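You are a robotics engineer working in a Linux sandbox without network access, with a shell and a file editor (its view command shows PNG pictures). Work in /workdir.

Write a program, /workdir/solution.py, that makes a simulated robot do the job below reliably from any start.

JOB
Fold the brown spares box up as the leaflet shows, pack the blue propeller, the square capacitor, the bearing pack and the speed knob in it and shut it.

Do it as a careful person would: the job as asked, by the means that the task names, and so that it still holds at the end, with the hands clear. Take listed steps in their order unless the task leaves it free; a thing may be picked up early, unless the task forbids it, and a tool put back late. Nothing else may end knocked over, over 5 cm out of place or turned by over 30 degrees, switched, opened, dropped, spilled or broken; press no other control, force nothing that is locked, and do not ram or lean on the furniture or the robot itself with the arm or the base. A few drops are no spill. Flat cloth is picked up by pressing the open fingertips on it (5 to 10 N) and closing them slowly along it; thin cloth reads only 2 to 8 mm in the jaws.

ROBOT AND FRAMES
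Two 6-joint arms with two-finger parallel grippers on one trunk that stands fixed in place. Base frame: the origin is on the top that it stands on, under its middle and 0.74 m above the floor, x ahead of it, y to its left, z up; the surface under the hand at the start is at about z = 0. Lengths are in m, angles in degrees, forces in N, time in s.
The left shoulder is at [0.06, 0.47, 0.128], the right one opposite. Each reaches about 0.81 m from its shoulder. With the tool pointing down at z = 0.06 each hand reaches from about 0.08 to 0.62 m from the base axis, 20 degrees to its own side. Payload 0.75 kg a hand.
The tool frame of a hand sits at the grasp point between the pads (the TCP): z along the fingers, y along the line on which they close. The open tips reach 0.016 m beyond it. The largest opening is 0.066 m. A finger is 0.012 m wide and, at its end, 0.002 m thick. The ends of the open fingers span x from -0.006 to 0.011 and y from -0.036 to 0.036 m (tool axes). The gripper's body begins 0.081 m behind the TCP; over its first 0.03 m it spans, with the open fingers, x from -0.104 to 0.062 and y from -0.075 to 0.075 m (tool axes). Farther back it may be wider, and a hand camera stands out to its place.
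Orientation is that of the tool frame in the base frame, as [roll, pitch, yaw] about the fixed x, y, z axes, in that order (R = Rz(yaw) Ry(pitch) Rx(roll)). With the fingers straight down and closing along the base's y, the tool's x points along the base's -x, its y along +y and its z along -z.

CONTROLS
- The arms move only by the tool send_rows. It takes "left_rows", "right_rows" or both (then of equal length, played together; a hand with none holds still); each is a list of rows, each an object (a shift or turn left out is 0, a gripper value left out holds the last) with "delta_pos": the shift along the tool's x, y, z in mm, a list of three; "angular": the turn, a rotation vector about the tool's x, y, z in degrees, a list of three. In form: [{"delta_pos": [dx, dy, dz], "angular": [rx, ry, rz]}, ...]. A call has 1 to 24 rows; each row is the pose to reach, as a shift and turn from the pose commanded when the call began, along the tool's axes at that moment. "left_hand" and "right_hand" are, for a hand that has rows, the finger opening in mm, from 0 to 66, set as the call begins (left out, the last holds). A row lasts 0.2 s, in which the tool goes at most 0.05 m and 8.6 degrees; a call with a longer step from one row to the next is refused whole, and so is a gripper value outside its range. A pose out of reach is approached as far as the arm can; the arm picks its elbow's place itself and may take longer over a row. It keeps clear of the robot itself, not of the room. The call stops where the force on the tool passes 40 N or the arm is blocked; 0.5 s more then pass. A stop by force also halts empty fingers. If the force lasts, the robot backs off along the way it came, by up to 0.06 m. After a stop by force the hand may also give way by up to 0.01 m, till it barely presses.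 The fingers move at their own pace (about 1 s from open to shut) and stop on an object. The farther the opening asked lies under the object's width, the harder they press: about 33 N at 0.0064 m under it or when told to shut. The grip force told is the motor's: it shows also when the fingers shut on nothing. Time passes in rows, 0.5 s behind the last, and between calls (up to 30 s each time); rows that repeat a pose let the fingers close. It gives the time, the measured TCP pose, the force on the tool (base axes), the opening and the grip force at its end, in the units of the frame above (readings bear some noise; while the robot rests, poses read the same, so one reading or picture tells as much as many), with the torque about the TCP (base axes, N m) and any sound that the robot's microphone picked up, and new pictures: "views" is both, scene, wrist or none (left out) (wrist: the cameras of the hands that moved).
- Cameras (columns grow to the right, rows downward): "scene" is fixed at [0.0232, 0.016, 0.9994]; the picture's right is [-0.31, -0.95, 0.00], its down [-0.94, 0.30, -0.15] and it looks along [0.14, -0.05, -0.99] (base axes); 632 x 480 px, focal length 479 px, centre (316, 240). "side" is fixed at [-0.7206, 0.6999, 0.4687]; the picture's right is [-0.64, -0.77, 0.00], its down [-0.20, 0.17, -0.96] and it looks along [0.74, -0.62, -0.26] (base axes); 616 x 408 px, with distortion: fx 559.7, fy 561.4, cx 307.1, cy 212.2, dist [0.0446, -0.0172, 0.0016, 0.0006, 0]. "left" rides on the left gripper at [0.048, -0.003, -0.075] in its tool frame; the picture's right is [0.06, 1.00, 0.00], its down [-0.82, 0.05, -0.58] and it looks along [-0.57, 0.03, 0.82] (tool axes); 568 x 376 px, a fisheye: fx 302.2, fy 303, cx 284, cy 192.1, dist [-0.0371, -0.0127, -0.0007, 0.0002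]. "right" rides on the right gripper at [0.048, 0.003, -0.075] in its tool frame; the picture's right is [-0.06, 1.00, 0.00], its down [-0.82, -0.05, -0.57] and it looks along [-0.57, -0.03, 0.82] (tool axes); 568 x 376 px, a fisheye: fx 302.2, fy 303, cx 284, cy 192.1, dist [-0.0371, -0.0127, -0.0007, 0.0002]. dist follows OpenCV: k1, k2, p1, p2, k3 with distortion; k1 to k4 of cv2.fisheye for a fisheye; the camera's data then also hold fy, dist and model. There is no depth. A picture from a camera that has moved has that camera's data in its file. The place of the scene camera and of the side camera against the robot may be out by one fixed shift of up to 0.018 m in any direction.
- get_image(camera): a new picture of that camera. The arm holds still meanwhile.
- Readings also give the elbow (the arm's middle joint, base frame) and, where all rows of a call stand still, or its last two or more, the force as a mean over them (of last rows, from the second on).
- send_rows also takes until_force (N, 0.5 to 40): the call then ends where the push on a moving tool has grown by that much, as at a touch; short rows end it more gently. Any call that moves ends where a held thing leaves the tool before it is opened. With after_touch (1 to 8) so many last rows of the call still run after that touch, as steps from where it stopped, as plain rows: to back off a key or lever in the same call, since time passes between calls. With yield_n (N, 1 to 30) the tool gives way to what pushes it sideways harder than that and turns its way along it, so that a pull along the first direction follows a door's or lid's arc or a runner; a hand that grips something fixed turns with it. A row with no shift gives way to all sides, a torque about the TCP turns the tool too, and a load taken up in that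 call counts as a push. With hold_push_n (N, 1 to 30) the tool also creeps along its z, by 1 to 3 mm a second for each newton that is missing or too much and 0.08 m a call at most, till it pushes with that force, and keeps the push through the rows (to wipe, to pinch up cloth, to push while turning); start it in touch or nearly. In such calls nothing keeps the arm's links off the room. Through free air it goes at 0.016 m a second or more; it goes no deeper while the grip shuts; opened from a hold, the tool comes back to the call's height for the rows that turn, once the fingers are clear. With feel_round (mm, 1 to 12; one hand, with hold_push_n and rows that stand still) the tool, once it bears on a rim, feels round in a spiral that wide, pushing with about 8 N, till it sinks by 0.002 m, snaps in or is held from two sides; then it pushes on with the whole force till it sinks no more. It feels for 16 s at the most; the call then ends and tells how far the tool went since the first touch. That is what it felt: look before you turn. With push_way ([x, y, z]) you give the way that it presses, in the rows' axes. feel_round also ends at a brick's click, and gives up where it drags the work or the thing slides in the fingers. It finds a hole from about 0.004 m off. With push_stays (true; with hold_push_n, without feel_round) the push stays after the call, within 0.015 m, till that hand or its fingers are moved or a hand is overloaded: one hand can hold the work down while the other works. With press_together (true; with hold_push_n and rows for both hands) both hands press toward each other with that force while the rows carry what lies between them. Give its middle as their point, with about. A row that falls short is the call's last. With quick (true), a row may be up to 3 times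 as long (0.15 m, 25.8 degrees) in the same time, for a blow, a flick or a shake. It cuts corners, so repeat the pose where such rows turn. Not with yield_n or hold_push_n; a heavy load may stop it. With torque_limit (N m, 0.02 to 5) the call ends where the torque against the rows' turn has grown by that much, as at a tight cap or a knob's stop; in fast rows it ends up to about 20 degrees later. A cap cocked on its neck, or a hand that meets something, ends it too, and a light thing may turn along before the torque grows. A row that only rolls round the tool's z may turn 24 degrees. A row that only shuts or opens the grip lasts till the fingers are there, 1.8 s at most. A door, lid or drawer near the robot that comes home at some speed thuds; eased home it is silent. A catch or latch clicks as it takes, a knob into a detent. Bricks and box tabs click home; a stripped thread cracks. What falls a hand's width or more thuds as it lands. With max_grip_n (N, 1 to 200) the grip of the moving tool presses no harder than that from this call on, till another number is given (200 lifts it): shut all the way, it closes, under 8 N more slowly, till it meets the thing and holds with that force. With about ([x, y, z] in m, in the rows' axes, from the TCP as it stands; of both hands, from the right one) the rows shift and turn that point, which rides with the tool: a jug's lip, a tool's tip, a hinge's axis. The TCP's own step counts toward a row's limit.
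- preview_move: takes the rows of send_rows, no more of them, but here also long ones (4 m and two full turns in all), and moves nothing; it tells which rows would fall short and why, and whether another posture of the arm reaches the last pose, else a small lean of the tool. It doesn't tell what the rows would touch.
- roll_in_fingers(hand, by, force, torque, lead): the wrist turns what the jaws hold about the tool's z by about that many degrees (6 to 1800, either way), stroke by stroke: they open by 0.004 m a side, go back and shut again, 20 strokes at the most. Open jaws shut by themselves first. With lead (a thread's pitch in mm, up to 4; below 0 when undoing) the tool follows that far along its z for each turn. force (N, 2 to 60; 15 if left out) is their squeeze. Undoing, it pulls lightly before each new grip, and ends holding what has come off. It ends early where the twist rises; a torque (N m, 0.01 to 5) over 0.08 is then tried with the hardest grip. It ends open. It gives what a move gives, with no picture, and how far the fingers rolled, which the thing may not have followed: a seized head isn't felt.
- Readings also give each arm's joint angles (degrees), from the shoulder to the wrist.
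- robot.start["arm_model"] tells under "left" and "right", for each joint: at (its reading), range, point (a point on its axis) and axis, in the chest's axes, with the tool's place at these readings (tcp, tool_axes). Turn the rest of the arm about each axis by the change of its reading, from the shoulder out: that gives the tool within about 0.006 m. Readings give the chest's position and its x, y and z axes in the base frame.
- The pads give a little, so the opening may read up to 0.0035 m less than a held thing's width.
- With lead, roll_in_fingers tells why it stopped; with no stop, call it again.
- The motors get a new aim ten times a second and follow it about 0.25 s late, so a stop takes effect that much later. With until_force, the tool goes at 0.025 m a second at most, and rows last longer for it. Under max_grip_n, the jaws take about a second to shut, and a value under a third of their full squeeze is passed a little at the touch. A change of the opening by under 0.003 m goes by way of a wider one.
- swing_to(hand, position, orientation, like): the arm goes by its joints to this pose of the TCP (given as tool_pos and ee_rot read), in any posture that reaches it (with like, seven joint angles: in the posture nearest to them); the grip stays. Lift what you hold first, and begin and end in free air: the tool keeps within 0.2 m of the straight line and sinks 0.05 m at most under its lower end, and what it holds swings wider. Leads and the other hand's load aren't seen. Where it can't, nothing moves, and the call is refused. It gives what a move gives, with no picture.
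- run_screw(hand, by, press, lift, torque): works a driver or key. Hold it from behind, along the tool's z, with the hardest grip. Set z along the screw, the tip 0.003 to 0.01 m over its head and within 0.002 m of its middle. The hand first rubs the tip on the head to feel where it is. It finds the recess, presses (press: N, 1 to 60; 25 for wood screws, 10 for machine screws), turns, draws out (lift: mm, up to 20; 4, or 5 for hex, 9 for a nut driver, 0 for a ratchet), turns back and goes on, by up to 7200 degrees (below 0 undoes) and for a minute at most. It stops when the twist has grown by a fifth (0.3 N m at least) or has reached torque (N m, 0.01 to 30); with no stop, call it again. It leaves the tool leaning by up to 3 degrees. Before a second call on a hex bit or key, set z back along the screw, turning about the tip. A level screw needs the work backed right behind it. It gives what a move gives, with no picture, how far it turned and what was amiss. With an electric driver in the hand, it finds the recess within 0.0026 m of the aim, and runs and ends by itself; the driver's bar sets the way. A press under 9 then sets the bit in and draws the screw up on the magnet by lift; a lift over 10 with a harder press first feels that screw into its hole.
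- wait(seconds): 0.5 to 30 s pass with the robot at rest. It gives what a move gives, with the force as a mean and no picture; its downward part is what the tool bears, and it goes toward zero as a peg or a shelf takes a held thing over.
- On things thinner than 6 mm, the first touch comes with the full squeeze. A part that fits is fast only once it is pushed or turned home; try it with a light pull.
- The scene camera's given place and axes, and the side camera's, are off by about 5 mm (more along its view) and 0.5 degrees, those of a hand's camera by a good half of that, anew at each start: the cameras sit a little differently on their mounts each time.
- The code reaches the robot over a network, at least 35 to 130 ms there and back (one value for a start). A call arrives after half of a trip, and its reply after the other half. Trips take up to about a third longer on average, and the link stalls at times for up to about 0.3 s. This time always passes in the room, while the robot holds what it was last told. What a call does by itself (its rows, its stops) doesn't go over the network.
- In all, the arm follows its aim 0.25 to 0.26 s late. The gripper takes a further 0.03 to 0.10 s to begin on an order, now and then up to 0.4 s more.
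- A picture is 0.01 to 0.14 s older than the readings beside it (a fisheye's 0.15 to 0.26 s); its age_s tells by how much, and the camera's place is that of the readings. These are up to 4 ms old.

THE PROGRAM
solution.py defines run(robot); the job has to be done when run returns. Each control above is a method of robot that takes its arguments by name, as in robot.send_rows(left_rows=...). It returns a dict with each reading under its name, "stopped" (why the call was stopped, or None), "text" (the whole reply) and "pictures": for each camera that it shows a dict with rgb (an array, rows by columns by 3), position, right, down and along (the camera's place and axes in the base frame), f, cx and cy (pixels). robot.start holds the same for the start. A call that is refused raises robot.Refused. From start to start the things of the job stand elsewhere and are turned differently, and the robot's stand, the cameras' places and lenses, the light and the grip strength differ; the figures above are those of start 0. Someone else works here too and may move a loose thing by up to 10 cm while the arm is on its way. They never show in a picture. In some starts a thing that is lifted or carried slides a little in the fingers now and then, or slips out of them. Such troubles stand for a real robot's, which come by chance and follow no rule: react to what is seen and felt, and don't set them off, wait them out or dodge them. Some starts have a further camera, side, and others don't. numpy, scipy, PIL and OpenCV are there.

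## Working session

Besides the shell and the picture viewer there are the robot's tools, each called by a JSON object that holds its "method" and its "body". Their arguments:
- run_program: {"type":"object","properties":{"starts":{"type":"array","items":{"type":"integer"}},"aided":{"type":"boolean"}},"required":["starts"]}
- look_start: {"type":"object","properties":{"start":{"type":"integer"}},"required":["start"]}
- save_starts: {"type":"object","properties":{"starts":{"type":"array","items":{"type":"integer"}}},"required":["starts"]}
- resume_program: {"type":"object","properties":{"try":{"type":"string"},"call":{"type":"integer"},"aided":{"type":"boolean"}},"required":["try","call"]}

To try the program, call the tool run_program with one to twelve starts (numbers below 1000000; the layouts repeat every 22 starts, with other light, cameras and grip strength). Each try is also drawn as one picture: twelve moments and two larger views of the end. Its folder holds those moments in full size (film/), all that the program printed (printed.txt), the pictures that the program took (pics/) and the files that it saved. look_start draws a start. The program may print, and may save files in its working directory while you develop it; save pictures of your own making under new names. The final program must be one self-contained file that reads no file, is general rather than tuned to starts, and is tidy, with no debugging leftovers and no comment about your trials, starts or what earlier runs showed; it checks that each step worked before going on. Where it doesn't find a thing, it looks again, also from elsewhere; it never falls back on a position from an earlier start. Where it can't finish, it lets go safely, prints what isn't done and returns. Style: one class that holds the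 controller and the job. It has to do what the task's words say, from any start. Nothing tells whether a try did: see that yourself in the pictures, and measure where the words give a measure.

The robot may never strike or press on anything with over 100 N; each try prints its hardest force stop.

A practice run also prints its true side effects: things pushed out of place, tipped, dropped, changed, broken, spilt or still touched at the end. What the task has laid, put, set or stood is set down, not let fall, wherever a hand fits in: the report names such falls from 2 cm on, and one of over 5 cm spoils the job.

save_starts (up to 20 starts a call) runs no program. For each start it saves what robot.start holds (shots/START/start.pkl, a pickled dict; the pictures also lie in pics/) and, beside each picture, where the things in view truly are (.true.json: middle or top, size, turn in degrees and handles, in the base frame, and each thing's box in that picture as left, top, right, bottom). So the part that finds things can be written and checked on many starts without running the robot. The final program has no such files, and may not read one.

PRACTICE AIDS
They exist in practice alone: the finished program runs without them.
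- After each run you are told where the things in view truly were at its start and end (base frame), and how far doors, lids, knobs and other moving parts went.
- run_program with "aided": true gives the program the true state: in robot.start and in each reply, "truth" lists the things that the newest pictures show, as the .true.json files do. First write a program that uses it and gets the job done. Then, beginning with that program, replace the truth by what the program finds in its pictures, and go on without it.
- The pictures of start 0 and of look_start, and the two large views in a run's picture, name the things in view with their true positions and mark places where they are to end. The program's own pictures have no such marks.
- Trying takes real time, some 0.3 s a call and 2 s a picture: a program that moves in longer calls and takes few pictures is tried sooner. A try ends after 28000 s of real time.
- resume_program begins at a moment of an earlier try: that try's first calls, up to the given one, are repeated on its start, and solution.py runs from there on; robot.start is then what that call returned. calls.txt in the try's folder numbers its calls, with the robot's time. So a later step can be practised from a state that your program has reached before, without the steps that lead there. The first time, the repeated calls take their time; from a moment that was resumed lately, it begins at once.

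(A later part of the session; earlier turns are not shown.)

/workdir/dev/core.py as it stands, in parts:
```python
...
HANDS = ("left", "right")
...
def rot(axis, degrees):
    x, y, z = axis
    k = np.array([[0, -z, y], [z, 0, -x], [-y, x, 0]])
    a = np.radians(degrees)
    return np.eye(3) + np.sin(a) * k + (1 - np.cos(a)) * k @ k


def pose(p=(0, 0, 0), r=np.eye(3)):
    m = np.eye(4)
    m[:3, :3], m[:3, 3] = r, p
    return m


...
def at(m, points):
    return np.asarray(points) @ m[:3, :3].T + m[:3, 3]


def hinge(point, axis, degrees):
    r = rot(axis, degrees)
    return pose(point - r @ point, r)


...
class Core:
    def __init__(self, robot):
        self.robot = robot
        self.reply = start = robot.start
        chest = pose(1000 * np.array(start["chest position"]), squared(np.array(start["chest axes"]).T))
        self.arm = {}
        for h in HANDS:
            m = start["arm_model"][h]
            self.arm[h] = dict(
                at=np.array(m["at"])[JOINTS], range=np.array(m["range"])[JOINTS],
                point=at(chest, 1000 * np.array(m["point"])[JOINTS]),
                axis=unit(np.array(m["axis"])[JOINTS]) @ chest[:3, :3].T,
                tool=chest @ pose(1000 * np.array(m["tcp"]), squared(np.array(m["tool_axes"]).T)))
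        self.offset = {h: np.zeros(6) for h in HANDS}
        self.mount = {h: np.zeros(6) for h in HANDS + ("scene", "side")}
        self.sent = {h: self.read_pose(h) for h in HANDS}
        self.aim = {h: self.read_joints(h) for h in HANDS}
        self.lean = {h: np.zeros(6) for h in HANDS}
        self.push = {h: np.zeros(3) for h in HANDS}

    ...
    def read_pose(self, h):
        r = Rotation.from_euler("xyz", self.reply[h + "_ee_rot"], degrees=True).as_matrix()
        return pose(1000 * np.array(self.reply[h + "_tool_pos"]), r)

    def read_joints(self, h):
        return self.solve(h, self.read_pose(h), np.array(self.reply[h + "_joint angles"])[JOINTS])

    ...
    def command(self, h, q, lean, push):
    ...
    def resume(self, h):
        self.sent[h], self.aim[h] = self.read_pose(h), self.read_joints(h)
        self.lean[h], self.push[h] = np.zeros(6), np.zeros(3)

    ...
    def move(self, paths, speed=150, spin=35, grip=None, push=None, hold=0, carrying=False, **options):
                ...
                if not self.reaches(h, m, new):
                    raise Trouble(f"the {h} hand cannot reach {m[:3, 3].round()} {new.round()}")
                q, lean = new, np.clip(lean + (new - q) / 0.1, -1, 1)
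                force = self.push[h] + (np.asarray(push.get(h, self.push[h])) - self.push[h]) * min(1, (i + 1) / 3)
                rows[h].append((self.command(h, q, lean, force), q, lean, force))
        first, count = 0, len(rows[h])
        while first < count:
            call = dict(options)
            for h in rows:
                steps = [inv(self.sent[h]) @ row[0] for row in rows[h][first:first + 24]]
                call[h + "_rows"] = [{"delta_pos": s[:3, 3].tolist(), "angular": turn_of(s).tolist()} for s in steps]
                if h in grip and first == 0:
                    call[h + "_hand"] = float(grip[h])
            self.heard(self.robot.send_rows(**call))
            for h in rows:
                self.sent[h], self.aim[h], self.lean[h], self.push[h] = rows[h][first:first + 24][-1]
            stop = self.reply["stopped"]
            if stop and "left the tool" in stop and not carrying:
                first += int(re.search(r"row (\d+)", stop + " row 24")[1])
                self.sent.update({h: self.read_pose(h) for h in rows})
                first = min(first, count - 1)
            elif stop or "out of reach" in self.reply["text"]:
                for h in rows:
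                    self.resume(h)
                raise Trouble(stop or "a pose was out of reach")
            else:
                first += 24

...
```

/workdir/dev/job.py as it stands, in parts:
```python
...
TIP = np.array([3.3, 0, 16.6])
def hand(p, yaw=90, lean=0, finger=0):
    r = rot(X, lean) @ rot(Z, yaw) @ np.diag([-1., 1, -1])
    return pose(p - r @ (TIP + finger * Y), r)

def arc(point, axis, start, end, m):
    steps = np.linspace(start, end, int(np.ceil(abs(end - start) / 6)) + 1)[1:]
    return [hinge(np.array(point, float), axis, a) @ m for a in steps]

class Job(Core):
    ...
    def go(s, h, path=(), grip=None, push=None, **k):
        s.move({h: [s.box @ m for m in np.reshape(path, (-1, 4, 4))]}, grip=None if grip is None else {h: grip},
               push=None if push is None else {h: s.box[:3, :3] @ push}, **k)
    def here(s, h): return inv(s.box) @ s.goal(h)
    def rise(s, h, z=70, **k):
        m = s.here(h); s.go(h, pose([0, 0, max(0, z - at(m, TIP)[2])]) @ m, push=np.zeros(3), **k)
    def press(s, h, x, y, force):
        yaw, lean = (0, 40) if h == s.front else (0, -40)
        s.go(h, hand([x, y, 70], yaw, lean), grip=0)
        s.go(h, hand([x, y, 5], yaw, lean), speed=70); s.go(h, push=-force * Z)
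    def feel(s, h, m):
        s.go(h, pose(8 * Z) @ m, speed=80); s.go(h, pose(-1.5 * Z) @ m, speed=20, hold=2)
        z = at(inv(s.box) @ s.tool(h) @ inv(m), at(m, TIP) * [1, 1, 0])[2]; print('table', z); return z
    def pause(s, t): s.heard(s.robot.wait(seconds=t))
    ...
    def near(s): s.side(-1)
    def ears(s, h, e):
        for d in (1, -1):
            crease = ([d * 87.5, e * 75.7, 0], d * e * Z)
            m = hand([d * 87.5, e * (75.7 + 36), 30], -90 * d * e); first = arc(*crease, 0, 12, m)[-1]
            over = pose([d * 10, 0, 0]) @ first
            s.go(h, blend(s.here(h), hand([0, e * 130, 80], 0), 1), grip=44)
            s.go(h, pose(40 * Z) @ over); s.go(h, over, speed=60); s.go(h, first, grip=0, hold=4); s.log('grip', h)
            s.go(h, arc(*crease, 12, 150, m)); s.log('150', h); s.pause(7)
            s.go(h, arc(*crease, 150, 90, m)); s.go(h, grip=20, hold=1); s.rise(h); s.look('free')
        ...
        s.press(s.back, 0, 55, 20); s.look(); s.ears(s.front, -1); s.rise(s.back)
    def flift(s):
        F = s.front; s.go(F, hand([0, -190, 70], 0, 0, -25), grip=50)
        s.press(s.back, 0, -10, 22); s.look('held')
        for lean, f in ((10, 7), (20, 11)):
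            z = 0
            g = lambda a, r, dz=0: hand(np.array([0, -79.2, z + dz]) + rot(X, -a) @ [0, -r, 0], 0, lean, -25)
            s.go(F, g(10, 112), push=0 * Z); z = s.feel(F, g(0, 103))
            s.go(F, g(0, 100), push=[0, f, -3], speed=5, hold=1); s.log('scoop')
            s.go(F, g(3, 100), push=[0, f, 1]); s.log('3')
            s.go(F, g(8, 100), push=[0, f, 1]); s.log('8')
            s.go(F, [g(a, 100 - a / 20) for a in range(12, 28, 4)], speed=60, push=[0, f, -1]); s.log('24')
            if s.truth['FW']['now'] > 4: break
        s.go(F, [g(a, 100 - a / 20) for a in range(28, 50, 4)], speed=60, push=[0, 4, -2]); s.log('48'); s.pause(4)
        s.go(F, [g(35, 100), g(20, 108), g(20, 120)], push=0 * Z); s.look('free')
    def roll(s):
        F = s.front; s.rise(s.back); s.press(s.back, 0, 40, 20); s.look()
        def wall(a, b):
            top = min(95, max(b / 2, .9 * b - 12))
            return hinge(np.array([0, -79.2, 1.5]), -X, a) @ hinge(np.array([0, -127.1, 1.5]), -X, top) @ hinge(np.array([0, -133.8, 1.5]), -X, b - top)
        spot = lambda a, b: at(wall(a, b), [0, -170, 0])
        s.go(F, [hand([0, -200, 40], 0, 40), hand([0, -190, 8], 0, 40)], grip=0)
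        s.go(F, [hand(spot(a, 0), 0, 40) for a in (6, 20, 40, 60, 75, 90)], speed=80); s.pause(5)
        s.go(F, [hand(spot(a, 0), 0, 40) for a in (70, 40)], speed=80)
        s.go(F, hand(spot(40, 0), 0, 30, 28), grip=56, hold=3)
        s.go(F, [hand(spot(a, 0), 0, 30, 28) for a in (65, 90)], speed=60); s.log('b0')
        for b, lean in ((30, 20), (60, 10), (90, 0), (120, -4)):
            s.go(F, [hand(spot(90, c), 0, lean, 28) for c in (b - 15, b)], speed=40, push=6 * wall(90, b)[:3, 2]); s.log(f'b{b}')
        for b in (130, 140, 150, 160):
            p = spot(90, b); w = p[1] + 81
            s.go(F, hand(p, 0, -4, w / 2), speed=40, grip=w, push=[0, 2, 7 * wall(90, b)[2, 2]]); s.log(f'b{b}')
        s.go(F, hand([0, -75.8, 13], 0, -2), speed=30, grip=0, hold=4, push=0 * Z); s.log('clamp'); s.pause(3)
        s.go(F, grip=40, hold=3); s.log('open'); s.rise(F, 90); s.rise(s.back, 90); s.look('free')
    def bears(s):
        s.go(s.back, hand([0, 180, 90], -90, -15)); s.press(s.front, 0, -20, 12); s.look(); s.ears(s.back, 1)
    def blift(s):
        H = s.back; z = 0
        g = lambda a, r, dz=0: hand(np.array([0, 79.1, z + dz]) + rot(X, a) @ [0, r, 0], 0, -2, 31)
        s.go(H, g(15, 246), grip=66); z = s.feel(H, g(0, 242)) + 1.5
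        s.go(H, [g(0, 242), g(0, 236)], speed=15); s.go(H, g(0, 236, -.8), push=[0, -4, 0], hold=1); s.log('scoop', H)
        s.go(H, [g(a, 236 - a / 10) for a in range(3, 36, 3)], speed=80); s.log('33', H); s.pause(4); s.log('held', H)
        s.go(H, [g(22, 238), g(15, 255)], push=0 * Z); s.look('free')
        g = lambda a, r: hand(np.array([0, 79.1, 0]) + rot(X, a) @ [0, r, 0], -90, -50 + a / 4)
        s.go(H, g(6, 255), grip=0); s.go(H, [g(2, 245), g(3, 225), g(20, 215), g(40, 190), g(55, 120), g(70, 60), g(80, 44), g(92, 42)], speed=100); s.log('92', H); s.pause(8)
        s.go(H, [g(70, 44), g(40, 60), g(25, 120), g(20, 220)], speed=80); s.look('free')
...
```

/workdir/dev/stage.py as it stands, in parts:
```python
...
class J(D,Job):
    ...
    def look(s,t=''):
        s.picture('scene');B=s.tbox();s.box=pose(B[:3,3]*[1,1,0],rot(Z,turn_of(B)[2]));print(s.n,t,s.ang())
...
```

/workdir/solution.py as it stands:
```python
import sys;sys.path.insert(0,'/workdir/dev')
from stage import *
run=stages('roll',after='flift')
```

```bash
cd /workdir && tools/o
```

```text
== 032_start2
157  box [183.3  -5.2  -1. ] -1.1 t0 RFE=88 FW=14 RS=83 LFE=89 LS=83
165 t=238 b0 r tip [   4.1 -107.1   77.8] err [ 0.8 -1.9 -1. ] F [-0.6 -3.9 -1.8] w 55.9 box [183.4  -4.9  -1. ] -1.0 t0 IW=3 RFE=89 WT=4 FW=87 RS=83 LFE=89 LS=83
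168 t=240 b30 r tip [  3.8 -86.3  78.7] err [ 0.5  0.9 -0.2] F [-0.6 -8.8  0.3] w 55.5 box [183.4  -4.8  -1. ] -1.0 t0 IW=12 RFE=108 WT=15 FW=92 RS=83 LFE=107 LS=82
171 t=242 b60 r tip [  3.9 -70.8  69.4] err [ 0.6  1.  -0.1] F [-0.9 -5.4  3. ] w 55.9 box [183.3  -4.8  -1. ] -1.0 t0 IW=13 RFE=108 WT=44 FW=92 RS=83 LFE=106 LS=82
174 t=244 b90 r tip [  3.7 -65.4  51.5] err [ 0.4 -0.7 -2.4] F [0.6 1.4 6.4] w 56.3 box [183.4  -4.7  -1. ] -1.0 t0 IW=14 RFE=101 WT=79 FW=90 RS=88 LFE=102 LS=88
177 t=245 b120 r tip [  3.5 -71.   33.3] err [ 0.2 -2.7 -1.2] F [-0.   0.8  7.2] w 55.9 box [183.3  -4.8  -1. ] -1.0 t0 IW=27 RFE=93 WT=98 FW=89 RS=92 LFE=93 LS=92
180 t=247 b130 r tip [  3.6 -62.8  27.7] err [ 0.3 -0.5 -0.9] F [-0.4 -6.8  4.1] w 37.5 box [183.3  -4.8  -1. ] -1.0 t0 IW=34 RFE=91 WT=97 FW=89 RS=91 LFE=92 LS=92
183 t=249 b140 r tip [  3.3 -63.7  22.6] err [ 0.   0.8 -1.2] F [0.8 2.  6. ] w 33.4 box [183.4  -4.8  -1. ] -1.0 t0 IW=41 RFE=91 WT=99 FW=90 RS=91 LFE=91 LS=91
   TEXT 184 ['stopped in row 3 (right hand): the held thing left the tool; the commanded pose is now the measured one'] [0.1, -0.8, 2.4] [-1.1, -1.8, -2.3]
187 t=251 b150 r tip [  3.3 -66.5  20.2] err [0.  0.5 0.4] F [0.3 0.3 0. ] w 28.6 box [183.4  -5.    0. ] -1.1 t0 IW=50 RFE=90 WT=98 FW=90 RS=91 LFE=90 LS=91
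   TEXT 188 ['stopped in row 3 (right hand): the held thing left the tool; the commanded pose is now the measured one'] [0.0, 0.3, -0.7] [-1.0, -1.4, 3.2]
191 t=253 b160 r tip [  5.  -66.7  23.6] err [1.7 3.1 6.9] F [ 0.4  3.1 -1.8] w 23.2 box [184.3  -1.    0. ] -0.2 t0 IW=63 RFE=90 WT=92 FW=88 RS=89 LFE=90 LS=89
194 t=256 clamp r tip [  4.8 -67.8  24.7] err [ 1.5  7.9 11.1] F [0.6 6.5 0.5] w 13.9 box [183.5   0.7   0. ] -0.2 t0 IW=91 RFE=90 WT=77 FW=89 RS=88 LFE=90 LS=88
198 t=262 open r tip [  4.5 -69.5  24. ] err [ 1.2  6.3 10.4] F [0.1 5.1 0.1] w 40.5 box [183.4  -3.5   0. ] -0.2 t0 IW=70 RFE=89 WT=74 FW=87 RS=88 LFE=89 LS=88
201 free box [182.8 -13.9   0. ] -0.1 t0 IW=52 RFE=88 WT=56 FW=52 RS=83 LFE=88 LS=83
== DONE roll at call 201
03:28:16
```

```bash
cd /workdir && python3 - <<'E'
p='dev/core.py';s=open(p).read()
s=s.replace("self.sent.update({h: self.read_pose(h) for h in rows})","self.sent.update({h: self.command(h, self.read_joints(h), 0, 0) for h in rows})")
s=s.replace('''        self.sent[h], self.aim[h] = self.read_pose(h), self.read_joints(h)
''','''        self.aim[h] = self.read_joints(h)
        self.sent[h] = self.command(h, self.aim[h], 0, 0)
''')
open(p,'w').write(s)
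p='dev/job.py';s=open(p).read()
s=s.replace("spot = lambda a, b: at(wall(a, b), [0, -170, 0])","spot = lambda a, b: at(wall(a, b), [0, -172, 0])")
s=s.replace("for b in (130, 140, 150, 160):","for b in (130, 142, 154):")
s=s.replace("s.go(F, hand([0, -75.8, 13], 0, -2), speed=30, grip=0, hold=4, push=0 * Z); s.log('clamp'); s.pause(3)","s.go(F, hand([0, -68, 10], 0, -4), speed=30, push=-5 * Z); s.log('low')\n        s.go(F, hand([0, -75, 9], 0, -2), speed=30, grip=0, hold=4, push=0 * Z); s.log('clamp'); s.pause(6); s.log('6s')")
s=s.replace("s.rise(F, 90); s.rise(s.back, 90); s.look('free')","s.rise(F, 90); s.rise(s.back, 90); s.log('free')")
s=s.replace("push=6 * wall(90, b)[:3, 2]); s.log(f'b{b}')","push=6 * wall(90, b)[:3, 2])")
open(p,'w').write(s)
E
tools/s "'roll',after='flift'"
```

```text
dry ok
```

{"method": "resume_program", "body": {"try": "029_start2", "call": 152, "aided": true}}

```text
start 2: the program ran to its end; ended at 267 s after 43 calls; force stops 0; side effects: none; picture: runs/033_start2/film.png
truly, at the start (base frame, m): brown spares box middle [0.233, -0.007, 0.002], turned -15.0 degrees; blue propeller middle [0.119, -0.202, 0.011], turned 91.0 degrees; brown spares box inside top [0.233, -0.006, 0.003], turned -15.0 degrees; square capacitor middle [0.235, -0.353, 0.009], turned -11.0 degrees; bearing pack middle [0.166, -0.294, 0.009], turned 126.0 degrees; speed knob middle [0.279, -0.294, 0.009], turned 113.0 degrees; brown spares box lid flap middle [0.307, 0.278, 0.002], turned to 0.0 degrees (shut 90.0, open 0.0); brown spares box inner wall middle [0.193, -0.16, 0.002], turned to -0.0 degrees (shut 90.0, open 0.0); brown spares box right front ear middle [0.313, -0.137, 0.002], turned to -0.0 degrees (shut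 90.0, open 0.0); brown spares box wall top middle [0.2, -0.134, 0.002], turned to -0.0 degrees (shut 90.0, open 0.0); brown spares box front wall middle [0.206, -0.107, 0.002], turned to -0.0 degrees (shut 90.0, open 0.0); brown spares box lid middle [0.283, 0.188, 0.002], turned to -0.0 degrees (shut 90.0, open 0.0); brown spares box right lid wing middle [0.381, 0.165, 0.002], turned to 0.0 degrees (shut 90.0, open 0.0); brown spares box left lid wing middle [0.187, 0.216, 0.002], turned to 0.0 degrees (shut 90.0, open 0.0)
truly, at the end (base frame, m): brown spares box middle [0.183, -0.005, 0.002], turned 0.0 degrees; blue propeller middle [0.329, -0.391, 0.015], turned 89.0 degrees; brown spares box inside top [0.183, -0.003, 0.003], turned 0.0 degrees; square capacitor middle [0.298, -0.423, 0.009], turned -16.0 degrees; bearing pack middle [0.169, -0.297, 0.009], turned 127.0 degrees; speed knob middle [0.279, -0.294, 0.009], turned 113.0 degrees; brown spares box wall top middle [0.183, -0.081, 0.051], turned to 71.4 degrees (shut 90.0, open 0.0); brown spares box inner wall middle [0.183, -0.077, 0.028], turned to 107.4 degrees (shut 90.0, open 0.0); brown spares box front wall middle [0.183, -0.084, 0.026], turned to 89.8 degrees (shut 90.0, open 0.0); brown spares box right front ear middle [0.241, -0.081, 0.026], turned to 89.6 degrees (shut 90.0, open 0.0); brown spares box left front ear middle [0.125, -0.08, 0.026], turned to 89.6 degrees (shut 90.0, open 0.0); brown spares box right side middle [0.27, -0.005, 0.026], turned to 88.4 degrees (shut 90.0, open 0.0); brown spares box left side middle [0.096, -0.004, 0.026], turned to 88.4 degrees (shut 90.0, open 0.0); brown spares box back wall middle [0.184, 0.099, 0.002], turned to 0.0 degrees (shut 90.0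, open 0.0); brown spares box right back ear middle [0.271, 0.097, 0.025], turned to -0.4 degrees (shut 90.0, open 0.0); brown spares box left back ear middle [0.096, 0.099, 0.025], turned to -0.5 degrees (shut 90.0, open 0.0)
truly, parts that move: brown spares box lid flap turns from 90 (shut) to 0 (open) degrees: 0 at the start, 0 to 0 on the way, 0 at the end; brown spares box inner wall turns from 90 (shut) to 0 (open) degrees: -0 at the start, -0 to 109.6 on the way, 107.4 at the end; brown spares box right front ear turns from 90 (shut) to 0 (open) degrees: -0 at the start, -0 to 107.3 on the way, 89.6 at the end; brown spares box wall top turns from 90 (shut) to 0 (open) degrees: -0 at the start, -0 to 97.9 on the way, 71.4 at the end; brown spares box front wall turns from 90 (shut) to 0 (open) degrees: -0 at the start, -0 to 92.1 on the way, 89.8 at the end; brown spares box lid turns from 90 (shut) to 0 (open) degrees: -0 at the start, -0 to -0 on the way, -0 at the end; brown spares box right lid wing turns from 90 (shut) to 0 (open) degrees: 0 at the start, 0 to 0 on the way, 0 at the end; brown spares box left lid wing turns from 90 (shut) to 0 (open) degrees: 0 at the start, 0 to 0 on the way, 0 at the end
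```

```bash
cd /workdir && tools/o
```

```text
== 033_start2
157  box [183.7  -6.1  -1. ] -1.1 t0 RFE=88 FW=14 RS=83 LFE=89 LS=83
165 t=238 b0 r tip [   3.7 -107.8   79.4] err [ 0.4 -2.5 -1.4] F [-0.4 -4.  -1.2] w 55.9 box [183.6  -5.6  -1. ] -1.0 t0 IW=3 RFE=89 WT=4 FW=87 RS=83 LFE=89 LS=83
172 t=246 b130 r tip [  2.7 -59.3  25.1] err [-0.6  2.3 -2.3] F [-0.  -3.3  2.2] w 47.5 box [183.6  -5.5  -1. ] -1.0 t0 IW=37 RFE=89 WT=86 FW=85 RS=89 LFE=89 LS=89
175 t=248 b142 r tip [  2.4 -64.7  15.9] err [-0.9 -0.4 -5.5] F [ 0.7 -0.1  0.4] w 35.5 box [183.5  -5.5  -1. ] -1.0 t0 IW=99 RFE=89 WT=44 FW=86 RS=88 LFE=89 LS=88
   TEXT 176 ['stopped in row 3 (right hand): the held thing left the tool; the commanded pose is now the measured one'] [-0.7, 1.3, 3.7] [-0.2, -0.7, -0.4]
179 t=250 b154 r tip [  2.1 -68.8  11.8] err [-1.2 -1.1 -4.9] F [-0.1  1.8 -1.5] w 27.1 box [183.5  -6.1   0. ] -1.0 t0 IW=88 RFE=89 WT=70 FW=88 RS=88 LFE=89 LS=88
182 t=253 low r tip [  3.2 -71.8   4.9] err [-0.1 -3.8 -5.7] F [-1.1 -0.8  7.7] w 28.5 box [183.7  -7.3   0. ] -0.4 t0 IW=87 RFE=89 WT=73 FW=88 RS=88 LFE=89 LS=88
185 t=255 clamp r tip [  2.8 -74.3   7.2] err [-0.5  0.7 -2.4] F [ 0.7  8.6 -3.6] w 8.3 box [183.5  -4.1   1.4] -0.4 t1 IW=110 RFE=90 WT=71 FW=90 RS=88 LFE=90 LS=88
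188 t=262 6s r tip [  2.9 -74.9   7.7] err [-0.4  0.1 -1.9] F [ 0.7  4.9 -3.5] w 8.3 box [183.4  -4.9   1.8] -0.3 t1 IW=110 RFE=90 WT=71 FW=90 RS=88 LFE=90 LS=88
191 t=264 open r tip [  3.  -75.2   8.7] err [-0.3 -0.2 -0.9] F [ 0.5  5.6 -0.5] w 40.2 box [183.5  -5.    0. ] -0.3 t0 IW=108 RFE=90 WT=71 FW=90 RS=88 LFE=90 LS=88
195 t=267 free r tip [  3.3 -75.2  89.6] err [ 0.  -0.2 -1. ] F [-0.8  0.2 -3. ] w 40.2 box [183.5  -4.8   0. ] -0.3 t0 IW=107 RFE=90 WT=71 FW=90 RS=88 LFE=90 LS=88
== DONE roll at call 195
03:30:00
```

```bash
cd /workdir && python3 - <<'E'
p='dev/job.py';s=open(p).read()
s=s.replace("    def bears(s):",'''    def seat(s):
        F = s.front
        s.go(F, hand([0, -74, 70], 90, 0), grip=20); s.go(F, hand([0, -74, 53], 90, 0), speed=40)
        for f in (6, 14, 24): s.go(F, push=-f * Z); s.log(f'seat{f}')
        s.rise(F); s.log('free'); print(s.reply['text'], list(s.reply))
    def bears(s):''')
s=s.replace("s.press(s.front, 0, -20, 12); s.look()","s.go(s.front, hand([0, -75.8, 70], 90, 25), grip=20); s.go(s.front, hand([0, -75.8, 52], 90, 25), speed=40); s.go(s.front, push=-18 * Z); s.look()")
open(p,'w').write(s)
E
tools/s "'seat','bears','blift',after='roll'"
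```

```text
CLOSE arms/post/table [  0.8 134.7 144.9] [('seat', 100)]
CLOSE arms/post/table [  1.6 132.6 128.6] [('seat', 100)]
CLOSE arms/post/table [  1.6 132.6 128.6] [('seat', 101)]
CLOSE arms/post/table [  1.6 132.6 128.6] [('seat', 101)]
CLOSE arms/post/table [  1.6 132.6 128.6] [('seat', 101)]
CLOSE arms/post/table [  2.  136.1 144.9] [('seat', 102), ('rise', 19)]
CLOSE arms/post/table [ 13.2 136.1 141.8] [('bears', 104)]
CLOSE arms/post/table [ 1.3 73.9 96.3] [('bears', 104), ('ears', 61)]
CLOSE arms/post/table [ 2.3 83.  96.3] [('bears', 104), ('ears', 62)]
dry ok
```

{"method": "resume_program", "body": {"try": "033_start2", "call": 195, "aided": true}}

```text
start 2: the program ran to its end; ended at 328 s after 40 calls; force stops 1, the hardest at 48 N; side effects: spares box roll is still touched; picture: runs/034_start2/film.png
truly, at the start (base frame, m): brown spares box middle [0.233, -0.007, 0.002], turned -15.0 degrees; blue propeller middle [0.119, -0.202, 0.011], turned 91.0 degrees; brown spares box inside top [0.233, -0.006, 0.003], turned -15.0 degrees; square capacitor middle [0.235, -0.353, 0.009], turned -11.0 degrees; bearing pack middle [0.166, -0.294, 0.009], turned 126.0 degrees; speed knob middle [0.279, -0.294, 0.009], turned 113.0 degrees; brown spares box lid flap middle [0.307, 0.278, 0.002], turned to 0.0 degrees (shut 90.0, open 0.0); brown spares box inner wall middle [0.193, -0.16, 0.002], turned to -0.0 degrees (shut 90.0, open 0.0); brown spares box right front ear middle [0.313, -0.137, 0.002], turned to -0.0 degrees (shut 90.0, open 0.0); brown spares box wall top middle [0.2, -0.134, 0.002], turned to -0.0 degrees (shut 90.0, open 0.0); brown spares box front wall middle [0.206, -0.107, 0.002], turned to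 -0.0 degrees (shut 90.0, open 0.0); brown spares box lid middle [0.283, 0.188, 0.002], turned to -0.0 degrees (shut 90.0, open 0.0); brown spares box right lid wing middle [0.381, 0.165, 0.002], turned to 0.0 degrees (shut 90.0, open 0.0); brown spares box left lid wing middle [0.187, 0.216, 0.002], turned to 0.0 degrees (shut 90.0, open 0.0)
truly, at the end (base frame, m): brown spares box middle [0.183, -0.014, 0.002], turned -1.0 degrees; blue propeller middle [0.329, -0.391, 0.015], turned 89.0 degrees; brown spares box inside top [0.183, -0.012, 0.003], turned -1.0 degrees; square capacitor middle [0.298, -0.423, 0.009], turned -16.0 degrees; bearing pack middle [0.169, -0.297, 0.009], turned 127.0 degrees; speed knob middle [0.279, -0.294, 0.009], turned 113.0 degrees; brown spares box wall top middle [0.182, -0.09, 0.05], turned to 90.3 degrees (shut 90.0, open 0.0); brown spares box inner wall middle [0.182, -0.086, 0.026], turned to 88.9 degrees (shut 90.0, open 0.0); brown spares box front wall middle [0.182, -0.093, 0.026], turned to 89.4 degrees (shut 90.0, open 0.0); brown spares box right front ear middle [0.239, -0.091, 0.026], turned to 89.6 degrees (shut 90.0, open 0.0); brown spares box left front ear middle [0.124, -0.089, 0.026], turned to 89.6 degrees (shut 90.0, open 0.0); brown spares box left side middle [0.096, -0.013, 0.026], turned to 89.2 degrees (shut 90.0, open 0.0); brown spares box left back ear middle [0.097, 0.09, 0.026], turned to -0.5 degrees (shut 90.0, open 0.0); brown spares box back wall middle [0.184, 0.089, 0.002], turned to -0.2 degrees (shut 90.0, open 0.0); brown spares box right side middle [0.27, -0.015, 0.026], turned to 89.2 degrees (shut 90.0, open 0.0); brown spares box right back ear middle [0.271, 0.088, 0.026], turned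 to -0.4 degrees (shut 90.0, open 0.0)
truly, parts that move: brown spares box lid flap turns from 90 (shut) to 0 (open) degrees: 0 at the start, 0 to 0 on the way, 0 at the end; brown spares box inner wall turns from 90 (shut) to 0 (open) degrees: -0 at the start, -0 to 109.6 on the way, 88.9 at the end; brown spares box right front ear turns from 90 (shut) to 0 (open) degrees: -0 at the start, -0 to 107.3 on the way, 89.6 at the end; brown spares box wall top turns from 90 (shut) to 0 (open) degrees: -0 at the start, -0 to 97.9 on the way, 90.3 at the end; brown spares box front wall turns from 90 (shut) to 0 (open) degrees: -0 at the start, -0 to 92.1 on the way, 89.4 at the end; brown spares box lid turns from 90 (shut) to 0 (open) degrees: -0 at the start, -0 to -0 on the way, -0 at the end; brown spares box right lid wing turns from 90 (shut) to 0 (open) degrees: 0 at the start, 0 to 0.4 on the way, 0.4 at the end; brown spares box left lid wing turns from 90 (shut) to 0 (open) degrees: 0 at the start, 0 to 0.2 on the way, 0.2 at the end
```

```bash
cd /workdir && tools/o
```

```text
== 034_start2
   TEXT 198 ['heard: click, click'] [-0.4, -0.4, -2.9] [0.5, 2.6, 12.2]
200 t=273 seat6 r tip [ -0.9 -70.   52.6] err [-0.9  0.7 -1. ] F [ 0.5  2.6 12.2] w 20.3 box [183.5  -4.6   0. ] -0.3 t0 IW=98 RFE=90 WT=80 FW=90 RS=89 LFE=90 LS=89
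203 t=275 seat14 r tip [ -0.9 -70.2  52.5] err [-0.9  0.5 -1.1] F [ 0.3  2.4 18.8] w 20.3 box [183.5  -4.8   0. ] -0.3 t0 IW=97 RFE=90 WT=82 FW=90 RS=89 LFE=90 LS=89
206 t=276 seat24 r tip [ -1.  -70.2  51.4] err [-1.   0.5 -2.2] F [ 1.6  3.3 26.4] w 20.3 box [183.5  -4.9   0. ] -0.3 t0 IW=89 RFE=90 WT=90 FW=90 RS=89 LFE=90 LS=89
209 t=278 free r tip [ -0.1 -70.6  68.9] err [-0.1  0.1 -1.7] F [-0.3 -0.  -2.4] w 20.3 box [181.9 -11.    0. ] -0.6 t0 IW=89 RFE=90 WT=90 FW=89 RS=89 LFE=90 LS=89
time: 277.9
left_tool_pos: [0.1977, 0.0396, 0.1347]
left_ee_rot: [-136.2, 0.9, 178.0]
left_ft_force: [0.5, -0.8, -2.9]
left_ft_torque: [-0.04, -0.03, -0.03]
left_width: 0.0
left_gripper_force: 20.0
left_joint angles: [64.3, 0.7, 0.0, 118.9, 44.2, 26.6, 27.7]
left_elbow: [0.0871, 0.4131, 0.427]
right_tool_pos: [0.1795, -0.0703, 0.0836]
right_ee_rot: [-178.0, 0.4, -89.7]
right_ft_force: [-0.3, 0.0, -2.4]
right_ft_torque: [0.03, 0.0, -0.1]
right_width: 0.0203
right_gripper_force: 0.1
right_joint angles: [74.2, 15.6, 0.0, 97.5, -2.0, 66.0, -15.3]
right_elbow: [0.098, -0.3368, 0.401]
right joints allow a turn about the tool's z of: [190.0, -160.0]
chest position: [0.0001, -0.0, 0.1282]
chest axes: [[1.0, 0.0, 0.0], [0.0, 1.0, 0.0], [0.0, 0.0, 1.0]] ['stopped', 'text', 'time', 'left_tool_pos', 'left_ee_rot', 'left_ft_force', 'left_ft_torque', 'left_width', 'left_gripper_force', 'left_joint angles', 'left_elbow', 'right_tool_pos', 'right_ee_rot', 'right_ft_force', 'right_ft_torque', 'right_width', 'right_gripper_force', 'right_joint angles', 'right_elbow', "right joints allow a turn about the tool's z of", 'chest position', 'chest axes', 'truth', 'pictures']
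== DONE seat at call 209
214  box [182.1 -10.2   0. ] -0.5 t0 IW=89 RFE=90 WT=90 FW=89 RS=89 LFE=90 LS=89
220 t=296 grip l tip [86.4 93.1 59.4] err [  5.7 -14.6  28.8] F [ 4.1 -5.3 -0.6] w 0.0 box [182.2 -10.2   0. ] -0.6 t0 IW=89 RFE=90 WT=90 FW=90 RS=89 LFE=90 LS=89
223 t=301 150 l tip [76.3 33.4 63.4] err [  5.1 -13.9  32.8] F [-3.3  4.9 -0.4] w 0.0 box [182.3 -10.2   0. ] -0.5 t0 IW=89 RFE=90 WT=90 FW=90 RS=89 LFE=90 LS=89
228 free box [182.5 -10.1   0. ] -0.5 t0 IW=89 RFE=90 WT=90 FW=90 RS=89 LFE=90 LS=89
234 t=322 grip l tip [-75.1  98.2  55.2] err [  4.2 -15.9  24.6] F [-1.   4.8 -0.3] w 0.0 box [182.7 -10.1   0. ] -0.5 t0 IW=89 RFE=90 WT=90 FW=90 RS=89 LFE=90 LS=89
   TEXT 235 ['stopped in row 23 (right hand): the force on the tool passed its limit at 48 N (the readings are from after the stop) (hand on the other arm); the commanded pose is now the measured one'] [0.7, -2.4, -0.6] [-1.8, -3.3, 1.6]
dir/dev/job.py", line 15, in go
    s.move({h: [s.box @ m for m in np.reshape(path, (-1, 4, 4))]}, grip=None if grip is None else {h: grip},
    ~~~~~~^^^^^^^^^^^^^^^^^^^^^^^^^^^^^^^^^^^^^^^^^^^^^^^^^^^^^^^^^^^^^^^^^^^^^^^^^^^^^^^^^^^^^^^^^^^^^^^^^^
           push=None if push is None else {h: s.box[:3, :3] @ push}, **k)
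           ^^^^^^^^^^^^^^^^^^^^^^^^^^^^^^^^^^^^^^^^^^^^^^^^^^^^^^^^^^^^^^
  File "/workdir/dev/core.py", line 217, in move
    raise Trouble(stop or "a pose was out of reach")
core.Trouble: stopped in row 23 (right hand): the force on the tool passed its limit at 48 N (the readings are from after the stop) (hand on the other arm); the commanded pose is now the measured one

03:32:33
```

```bash
cd /workdir
python3 - <<'E'
p='dev/core.py';s=open(p).read()
s=s.replace('''                self.sent.update({h: self.command(h, self.read_joints(h), 0, 0) for h in rows})
                first = min(first, count - 1)
''','''                first = min(first, count - 1)
                for h in HANDS:
                    rows.setdefault(h, [(self.sent[h], self.aim[h], self.lean[h], self.push[h])] * count)
                    self.resume(h)
''')
s=s.replace('''                for h in rows:
                    self.resume(h)''','''                for h in HANDS:
                    self.resume(h)''')
open(p,'w').write(s)
p='dev/job.py';s=open(p).read()
s=s.replace("m = s.here(h); s.go(h, pose([0, 0, max(0, z - at(m, TIP)[2])]) @ m, push=np.zeros(3), **k)","m = s.here(h); s.go(h, [m] * (4 if s.push[h].any() else 0) + [pose([0, 0, max(0, z - at(m, TIP)[2])]) @ m], push=np.zeros(3), **k)")
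a=s.index("    def ears(s, h, e):");b=s.index("    def flift(s):")
s=s[:a]+'''    def ear(s, h, d, e):
        crease = ([d * 87.5, e * 75.7, 0], d * e * Z)
        m = hand([d * 87.5, e * (75.7 + 36), 30], -90 * d * e); first = arc(*crease, 0, 12, m)[-1]
        over = pose([d * 10, 0, 0]) @ first
        s.go(h, hand([0, e * 130, 80], 0), grip=44)
        s.go(h, pose(40 * Z) @ over); s.go(h, over, speed=60); s.go(h, first, grip=0, hold=4); s.log('grip', h)
        s.go(h, arc(*crease, 12, 150, m)); s.pause(7)
        s.go(h, arc(*crease, 150, 90, m)); s.go(h, grip=20, hold=1); s.rise(h); s.look('free')
    def fears(s):
        s.press(s.back, 0, 55, 20); s.look(); s.ear(s.front, 1, -1); s.ear(s.front, -1, -1); s.rise(s.back)
'''+s[b:]
a=s.index("    def seat(s):");b=s.index("    def blift(s):")
s=s[:a]+'''    def seat(s):
        s.resume(s.back); s.go(s.back, hand([0, 130, 100], 0))
        s.pin(0, 24); s.log('seat'); s.rise(s.front)
    def pin(s, x, force):
        F = s.front; s.go(F, hand([x, -75, 75], 90, 20), grip=20); s.go(F, hand([x, -73, 53], 90, 20), speed=40); s.go(F, push=-force * Z)
    def bears(s):
        for d in (1, -1):
            s.look(); s.pin(-60 * d, 18); s.log('pin'); s.ear(s.back, d, 1); s.rise(s.front)
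        s.go(s.back, hand([0, 200, 90], 0)); s.pin(0, 20)
'''+s[b:]
a=s.index("        H = s.back; z = 0");b=s.index("        s.go(H, [g(22, 238)")
s=s[:a]+'''        H = s.back; z = 0; s.look()
        g = lambda a, r: hand(np.array([0, 79.1, z]) + rot(X, a) @ [0, r, 0], 0, -10, 25)
        s.go(H, g(8, 246), grip=50); z = s.feel(H, g(0, 239))
        s.go(H, g(0, 236), speed=5, push=[0, -5, -3], hold=1); s.log('scoop', H)
        s.go(H, g(3, 236), speed=20, push=[0, -4, .5]); s.log('3', H)
        s.go(H, [g(a, 236 - a / 10) for a in range(6, 36, 3)], speed=80, push=[0, -4, -1]); s.log('33', H); s.pause(4)
'''+s[b:]
open(p,'w').write(s)
E
tools/s "'seat','bears','blift',after='roll'"
```

```text
CLOSE arms/post/table [-23.7  -6.4 163. ] [('seat', 98)]
CLOSE arms/post/table [ 19.2  -6.4 132.7] [('seat', 99), ('pin', 101)]
CLOSE arms/post/table [ 28.9  -6.4 104.5] [('seat', 99), ('pin', 101)]
CLOSE arms/post/table [ 28.9  -6.4 104.5] [('seat', 99), ('pin', 101)]
CLOSE arms/post/table [ 26.6  -6.4 104.5] [('seat', 99), ('rise', 19)]
CLOSE arms/post/table [-12.1  -6.4 131.4] [('bears', 104), ('pin', 101)]
CLOSE arms/post/table [-12.8  -6.4 104.2] [('bears', 104), ('pin', 101)]
CLOSE arms/post/table [-12.8  -6.4 104.2] [('bears', 104), ('pin', 101)]
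CLOSE arms/post/table [-16.6  -4.8 104.2] [('bears', 104), ('ear', 58)]
CLOSE arms/post/table [-33.3  11.7 104.2] [('bears', 104), ('ear', 59)]
CLOSE arms/post/table [-33.9  51.8 104.2] [('bears', 104), ('ear', 59)]
CLOSE arms/post/table [-31.1  42.6 104.2] [('bears', 104), ('ear', 59)]
CLOSE arms/post/table [-32.9  29.  104.2] [('bears', 104), ('ear', 60)]
CLOSE arms/post/table [-33.2  30.1 104.2] [('bears', 104), ('ear', 61)]
CLOSE arms/post/table [-31.   30.6 104.2] [('bears', 104), ('ear', 61)]
CLOSE arms/post/table [-31.8  33.7 104.2] [('bears', 104), ('ear', 61), ('rise', 19)]
CLOSE arms/post/table [-32.4  33.7 104.2] [('bears', 104), ('rise', 19)]
CLOSE arms/post/table [-28.1  33.7 126.6] [('bears', 104), ('pin', 101)]
CLOSE arms/post/table [ 82.4  -3.6 104.7] [('bears', 104), ('ear', 58)]
CLOSE arms/post/table [110.5 -43.2 104.7] [('bears', 104), ('ear', 59)]
CLOSE arms/post/table [196.1 -34.1 104.7] [('bears', 104), ('ear', 59)]
CLOSE arms/post/table [194.4 -43.  104.7] [('bears', 104), ('ear', 59)]
CLOSE arms/post/table [119.6 -46.9 104.7] [('bears', 104), ('ear', 60)]
CLOSE arms/post/table [116.1 -38.2 104.7] [('bears', 104), ('ear', 61)]
CLOSE arms/post/table [117.2 -32.8 104.7] [('bears', 104), ('ear', 61)]
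CLOSE arms/post/table [115.  -31.5 104.7] [('bears', 104), ('ear', 61), ('rise', 19)]
CLOSE arms/post/table [115.  -31.5 104.7] [('bears', 104), ('rise', 19)]
CLOSE arms/post/table [ 90.8 -23.6 132.4] [('bears', 105)]
CLOSE arms/post/table [ 29.2  -9.7 132.1] [('bears', 105), ('pin', 101)]
CLOSE arms/post/table [ 33.6  -9.7 104.4] [('bears', 105), ('pin', 101)]
CLOSE arms/post/table [ 33.6  -9.7 104.4] [('bears', 105), ('pin', 101)]
CLOSE arms/post/table [ 33.6 -30.6  70.8] [('blift', 109)]
CLOSE arms/post/table [ 46.4 -30.   53.3] [('blift', 109), ('feel', 25)]
CLOSE arms/post/table [ 49.5 -30.5  46.1] [('blift', 109), ('feel', 25)]
CLOSE arms/post/table [ 39.7 -29.5  55.3] [('blift', 110)]
CLOSE arms/post/table [ 39.2 -29.5  74.4] [('blift', 110)]
CLOSE arms/post/table [ 38.7 -29.2  78.4] [('blift', 111)]
CLOSE arms/post/table [ 36.5 -28.9  95.6] [('blift', 112)]
CLOSE arms/post/table [ 37.  -28.8 104.4] [('blift', 113)]
CLOSE arms/post/table [ 44.8 -42.8 -32.7] [('blift', 115)]
CLOSE arms/post/table [ 83.9 -43.3  -6.9] [('blift', 115)]
CLOSE arms/post/table [ 83.4 -46.1  36.8] [('blift', 116)]
dry ok
```

```bash
cd /workdir && sed -i 's/s.resume(s.back); s.go/s.go/' dev/job.py && sed -i 's/python3 \/workdir\/tools\/dry.py 2 190 -25 0/python3 \/workdir\/tools\/dry.py 2 190 -25 0 | tail -12/' tools/s && tools/s "'roll','seat','bears','blift',after='flift'"
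```

```text
CLOSE arms/post/table [  1.3  74.3 104.7] [('bears', 104), ('ear', 60)]
CLOSE arms/post/table [  2.3  83.4 104.7] [('bears', 104), ('ear', 61)]
dry ok
```

```bash
cd /workdir && python3 - <<'E'
p='dev/job.py';s=open(p).read()
s=s.replace("    def bears(s):",'''    def clasp(s, x):
        F = s.front; m = hinge(np.array([x, -75.8, 34]), Y, x / 4) @ hand([x, -75.8, 34], 0)
        s.go(F, pose(40 * Z) @ m, grip=36); s.go(F, m, speed=60); s.go(F, grip=0, hold=3); s.go(F, push=-10 * Z)
    def unclasp(s):
        s.go(s.front, push=0 * Z); s.go(s.front, grip=30, hold=1); s.rise(s.front)
    def bears(s):''')
s=s.replace("s.pin(-60 * d, 18); s.log('pin'); s.ear(s.back, d, 1); s.rise(s.front)","s.clasp(-55 * d); s.log('pin'); s.look(); s.ear(s.back, d, 1); s.go(s.back, pose([0,60,0]) @ s.here(s.back)); s.unclasp()")
s=s.replace("s.pin(0, 20)","s.clasp(0)")
open(p,'w').write(s)
E
tools/s "'roll','seat','bears','blift',after='flift'"
```

```text
dry ok
```

{"method": "resume_program", "body": {"try": "029_start2", "call": 152, "aided": true}}

```text
start 2: the program ran to its end; ended at 383 s after 120 calls; force stops 0; side effects: spares box front is still touched; spares box inner is still touched; picture: runs/035_start2/film.png
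truly, at the start (base frame, m): brown spares box middle [0.233, -0.007, 0.002], turned -15.0 degrees; blue propeller middle [0.119, -0.202, 0.011], turned 91.0 degrees; brown spares box inside top [0.233, -0.006, 0.003], turned -15.0 degrees; square capacitor middle [0.235, -0.353, 0.009], turned -11.0 degrees; bearing pack middle [0.166, -0.294, 0.009], turned 126.0 degrees; speed knob middle [0.279, -0.294, 0.009], turned 113.0 degrees; brown spares box lid flap middle [0.307, 0.278, 0.002], turned to 0.0 degrees (shut 90.0, open 0.0); brown spares box inner wall middle [0.193, -0.16, 0.002], turned to -0.0 degrees (shut 90.0, open 0.0); brown spares box right front ear middle [0.313, -0.137, 0.002], turned to -0.0 degrees (shut 90.0, open 0.0); brown spares box wall top middle [0.2, -0.134, 0.002], turned to -0.0 degrees (shut 90.0, open 0.0); brown spares box front wall middle [0.206, -0.107, 0.002], turned to -0.0 degrees (shut 90.0, open 0.0); brown spares box lid middle [0.283, 0.188, 0.002], turned to -0.0 degrees (shut 90.0, open 0.0); brown spares box right lid wing middle [0.381, 0.165, 0.002], turned to 0.0 degrees (shut 90.0, open 0.0); brown spares box left lid wing middle [0.187, 0.216, 0.002], turned to 0.0 degrees (shut 90.0, open 0.0)
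truly, at the end (base frame, m): brown spares box middle [0.183, -0.01, 0.002], turned 0.0 degrees; blue propeller middle [0.329, -0.391, 0.015], turned 89.0 degrees; brown spares box inside top [0.183, -0.009, 0.003], turned 0.0 degrees; square capacitor middle [0.298, -0.423, 0.009], turned -16.0 degrees; bearing pack middle [0.169, -0.297, 0.009], turned 127.0 degrees; speed knob middle [0.279, -0.294, 0.009], turned 113.0 degrees; brown spares box wall top middle [0.184, -0.086, 0.05], turned to 80.2 degrees (shut 90.0, open 0.0); brown spares box inner wall middle [0.184, -0.083, 0.027], turned to 100.3 degrees (shut 90.0, open 0.0); brown spares box front wall middle [0.184, -0.09, 0.026], turned to 89.7 degrees (shut 90.0, open 0.0); brown spares box right front ear middle [0.242, -0.086, 0.026], turned to 89.6 degrees (shut 90.0, open 0.0); brown spares box left front ear middle [0.126, -0.087, 0.026], turned to 89.6 degrees (shut 90.0, open 0.0); brown spares box lid flap middle [0.181, 0.284, 0.002], turned to 0.3 degrees (shut 90.0, open 0.0); brown spares box right side middle [0.27, -0.01, 0.026], turned to 89.4 degrees (shut 90.0, open 0.0); brown spares box left side middle [0.097, -0.011, 0.026], turned to 89.2 degrees (shut 90.0, open 0.0); brown spares box lid middle [0.182, 0.191, 0.002], turned to 0.1 degrees (shut 90.0, open 0.0); brown spares box right back ear middle [0.243, 0.067, 0.026], turned to 87.8 degrees (shut 90.0, open 0.0)
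truly, parts that move: brown spares box lid flap turns from 90 (shut) to 0 (open) degrees: 0 at the start, 0 to 0.3 on the way, 0.3 at the end; brown spares box inner wall turns from 90 (shut) to 0 (open) degrees: -0 at the start, -0 to 110.3 on the way, 100.3 at the end; brown spares box right front ear turns from 90 (shut) to 0 (open) degrees: -0 at the start, -0 to 107.4 on the way, 89.6 at the end; brown spares box wall top turns from 90 (shut) to 0 (open) degrees: -0 at the start, -0 to 98.7 on the way, 80.2 at the end; brown spares box front wall turns from 90 (shut) to 0 (open) degrees: -0 at the start, -0 to 92.2 on the way, 89.7 at the end; brown spares box lid turns from 90 (shut) to 0 (open) degrees: -0 at the start, -0 to 0.1 on the way, 0.1 at the end; brown spares box right lid wing turns from 90 (shut) to 0 (open) degrees: 0 at the start, 0 to 0.4 on the way, 0.4 at the end; brown spares box left lid wing turns from 90 (shut) to 0 (open) degrees: 0 at the start, 0 to 0.2 on the way, 0.2 at the end
```

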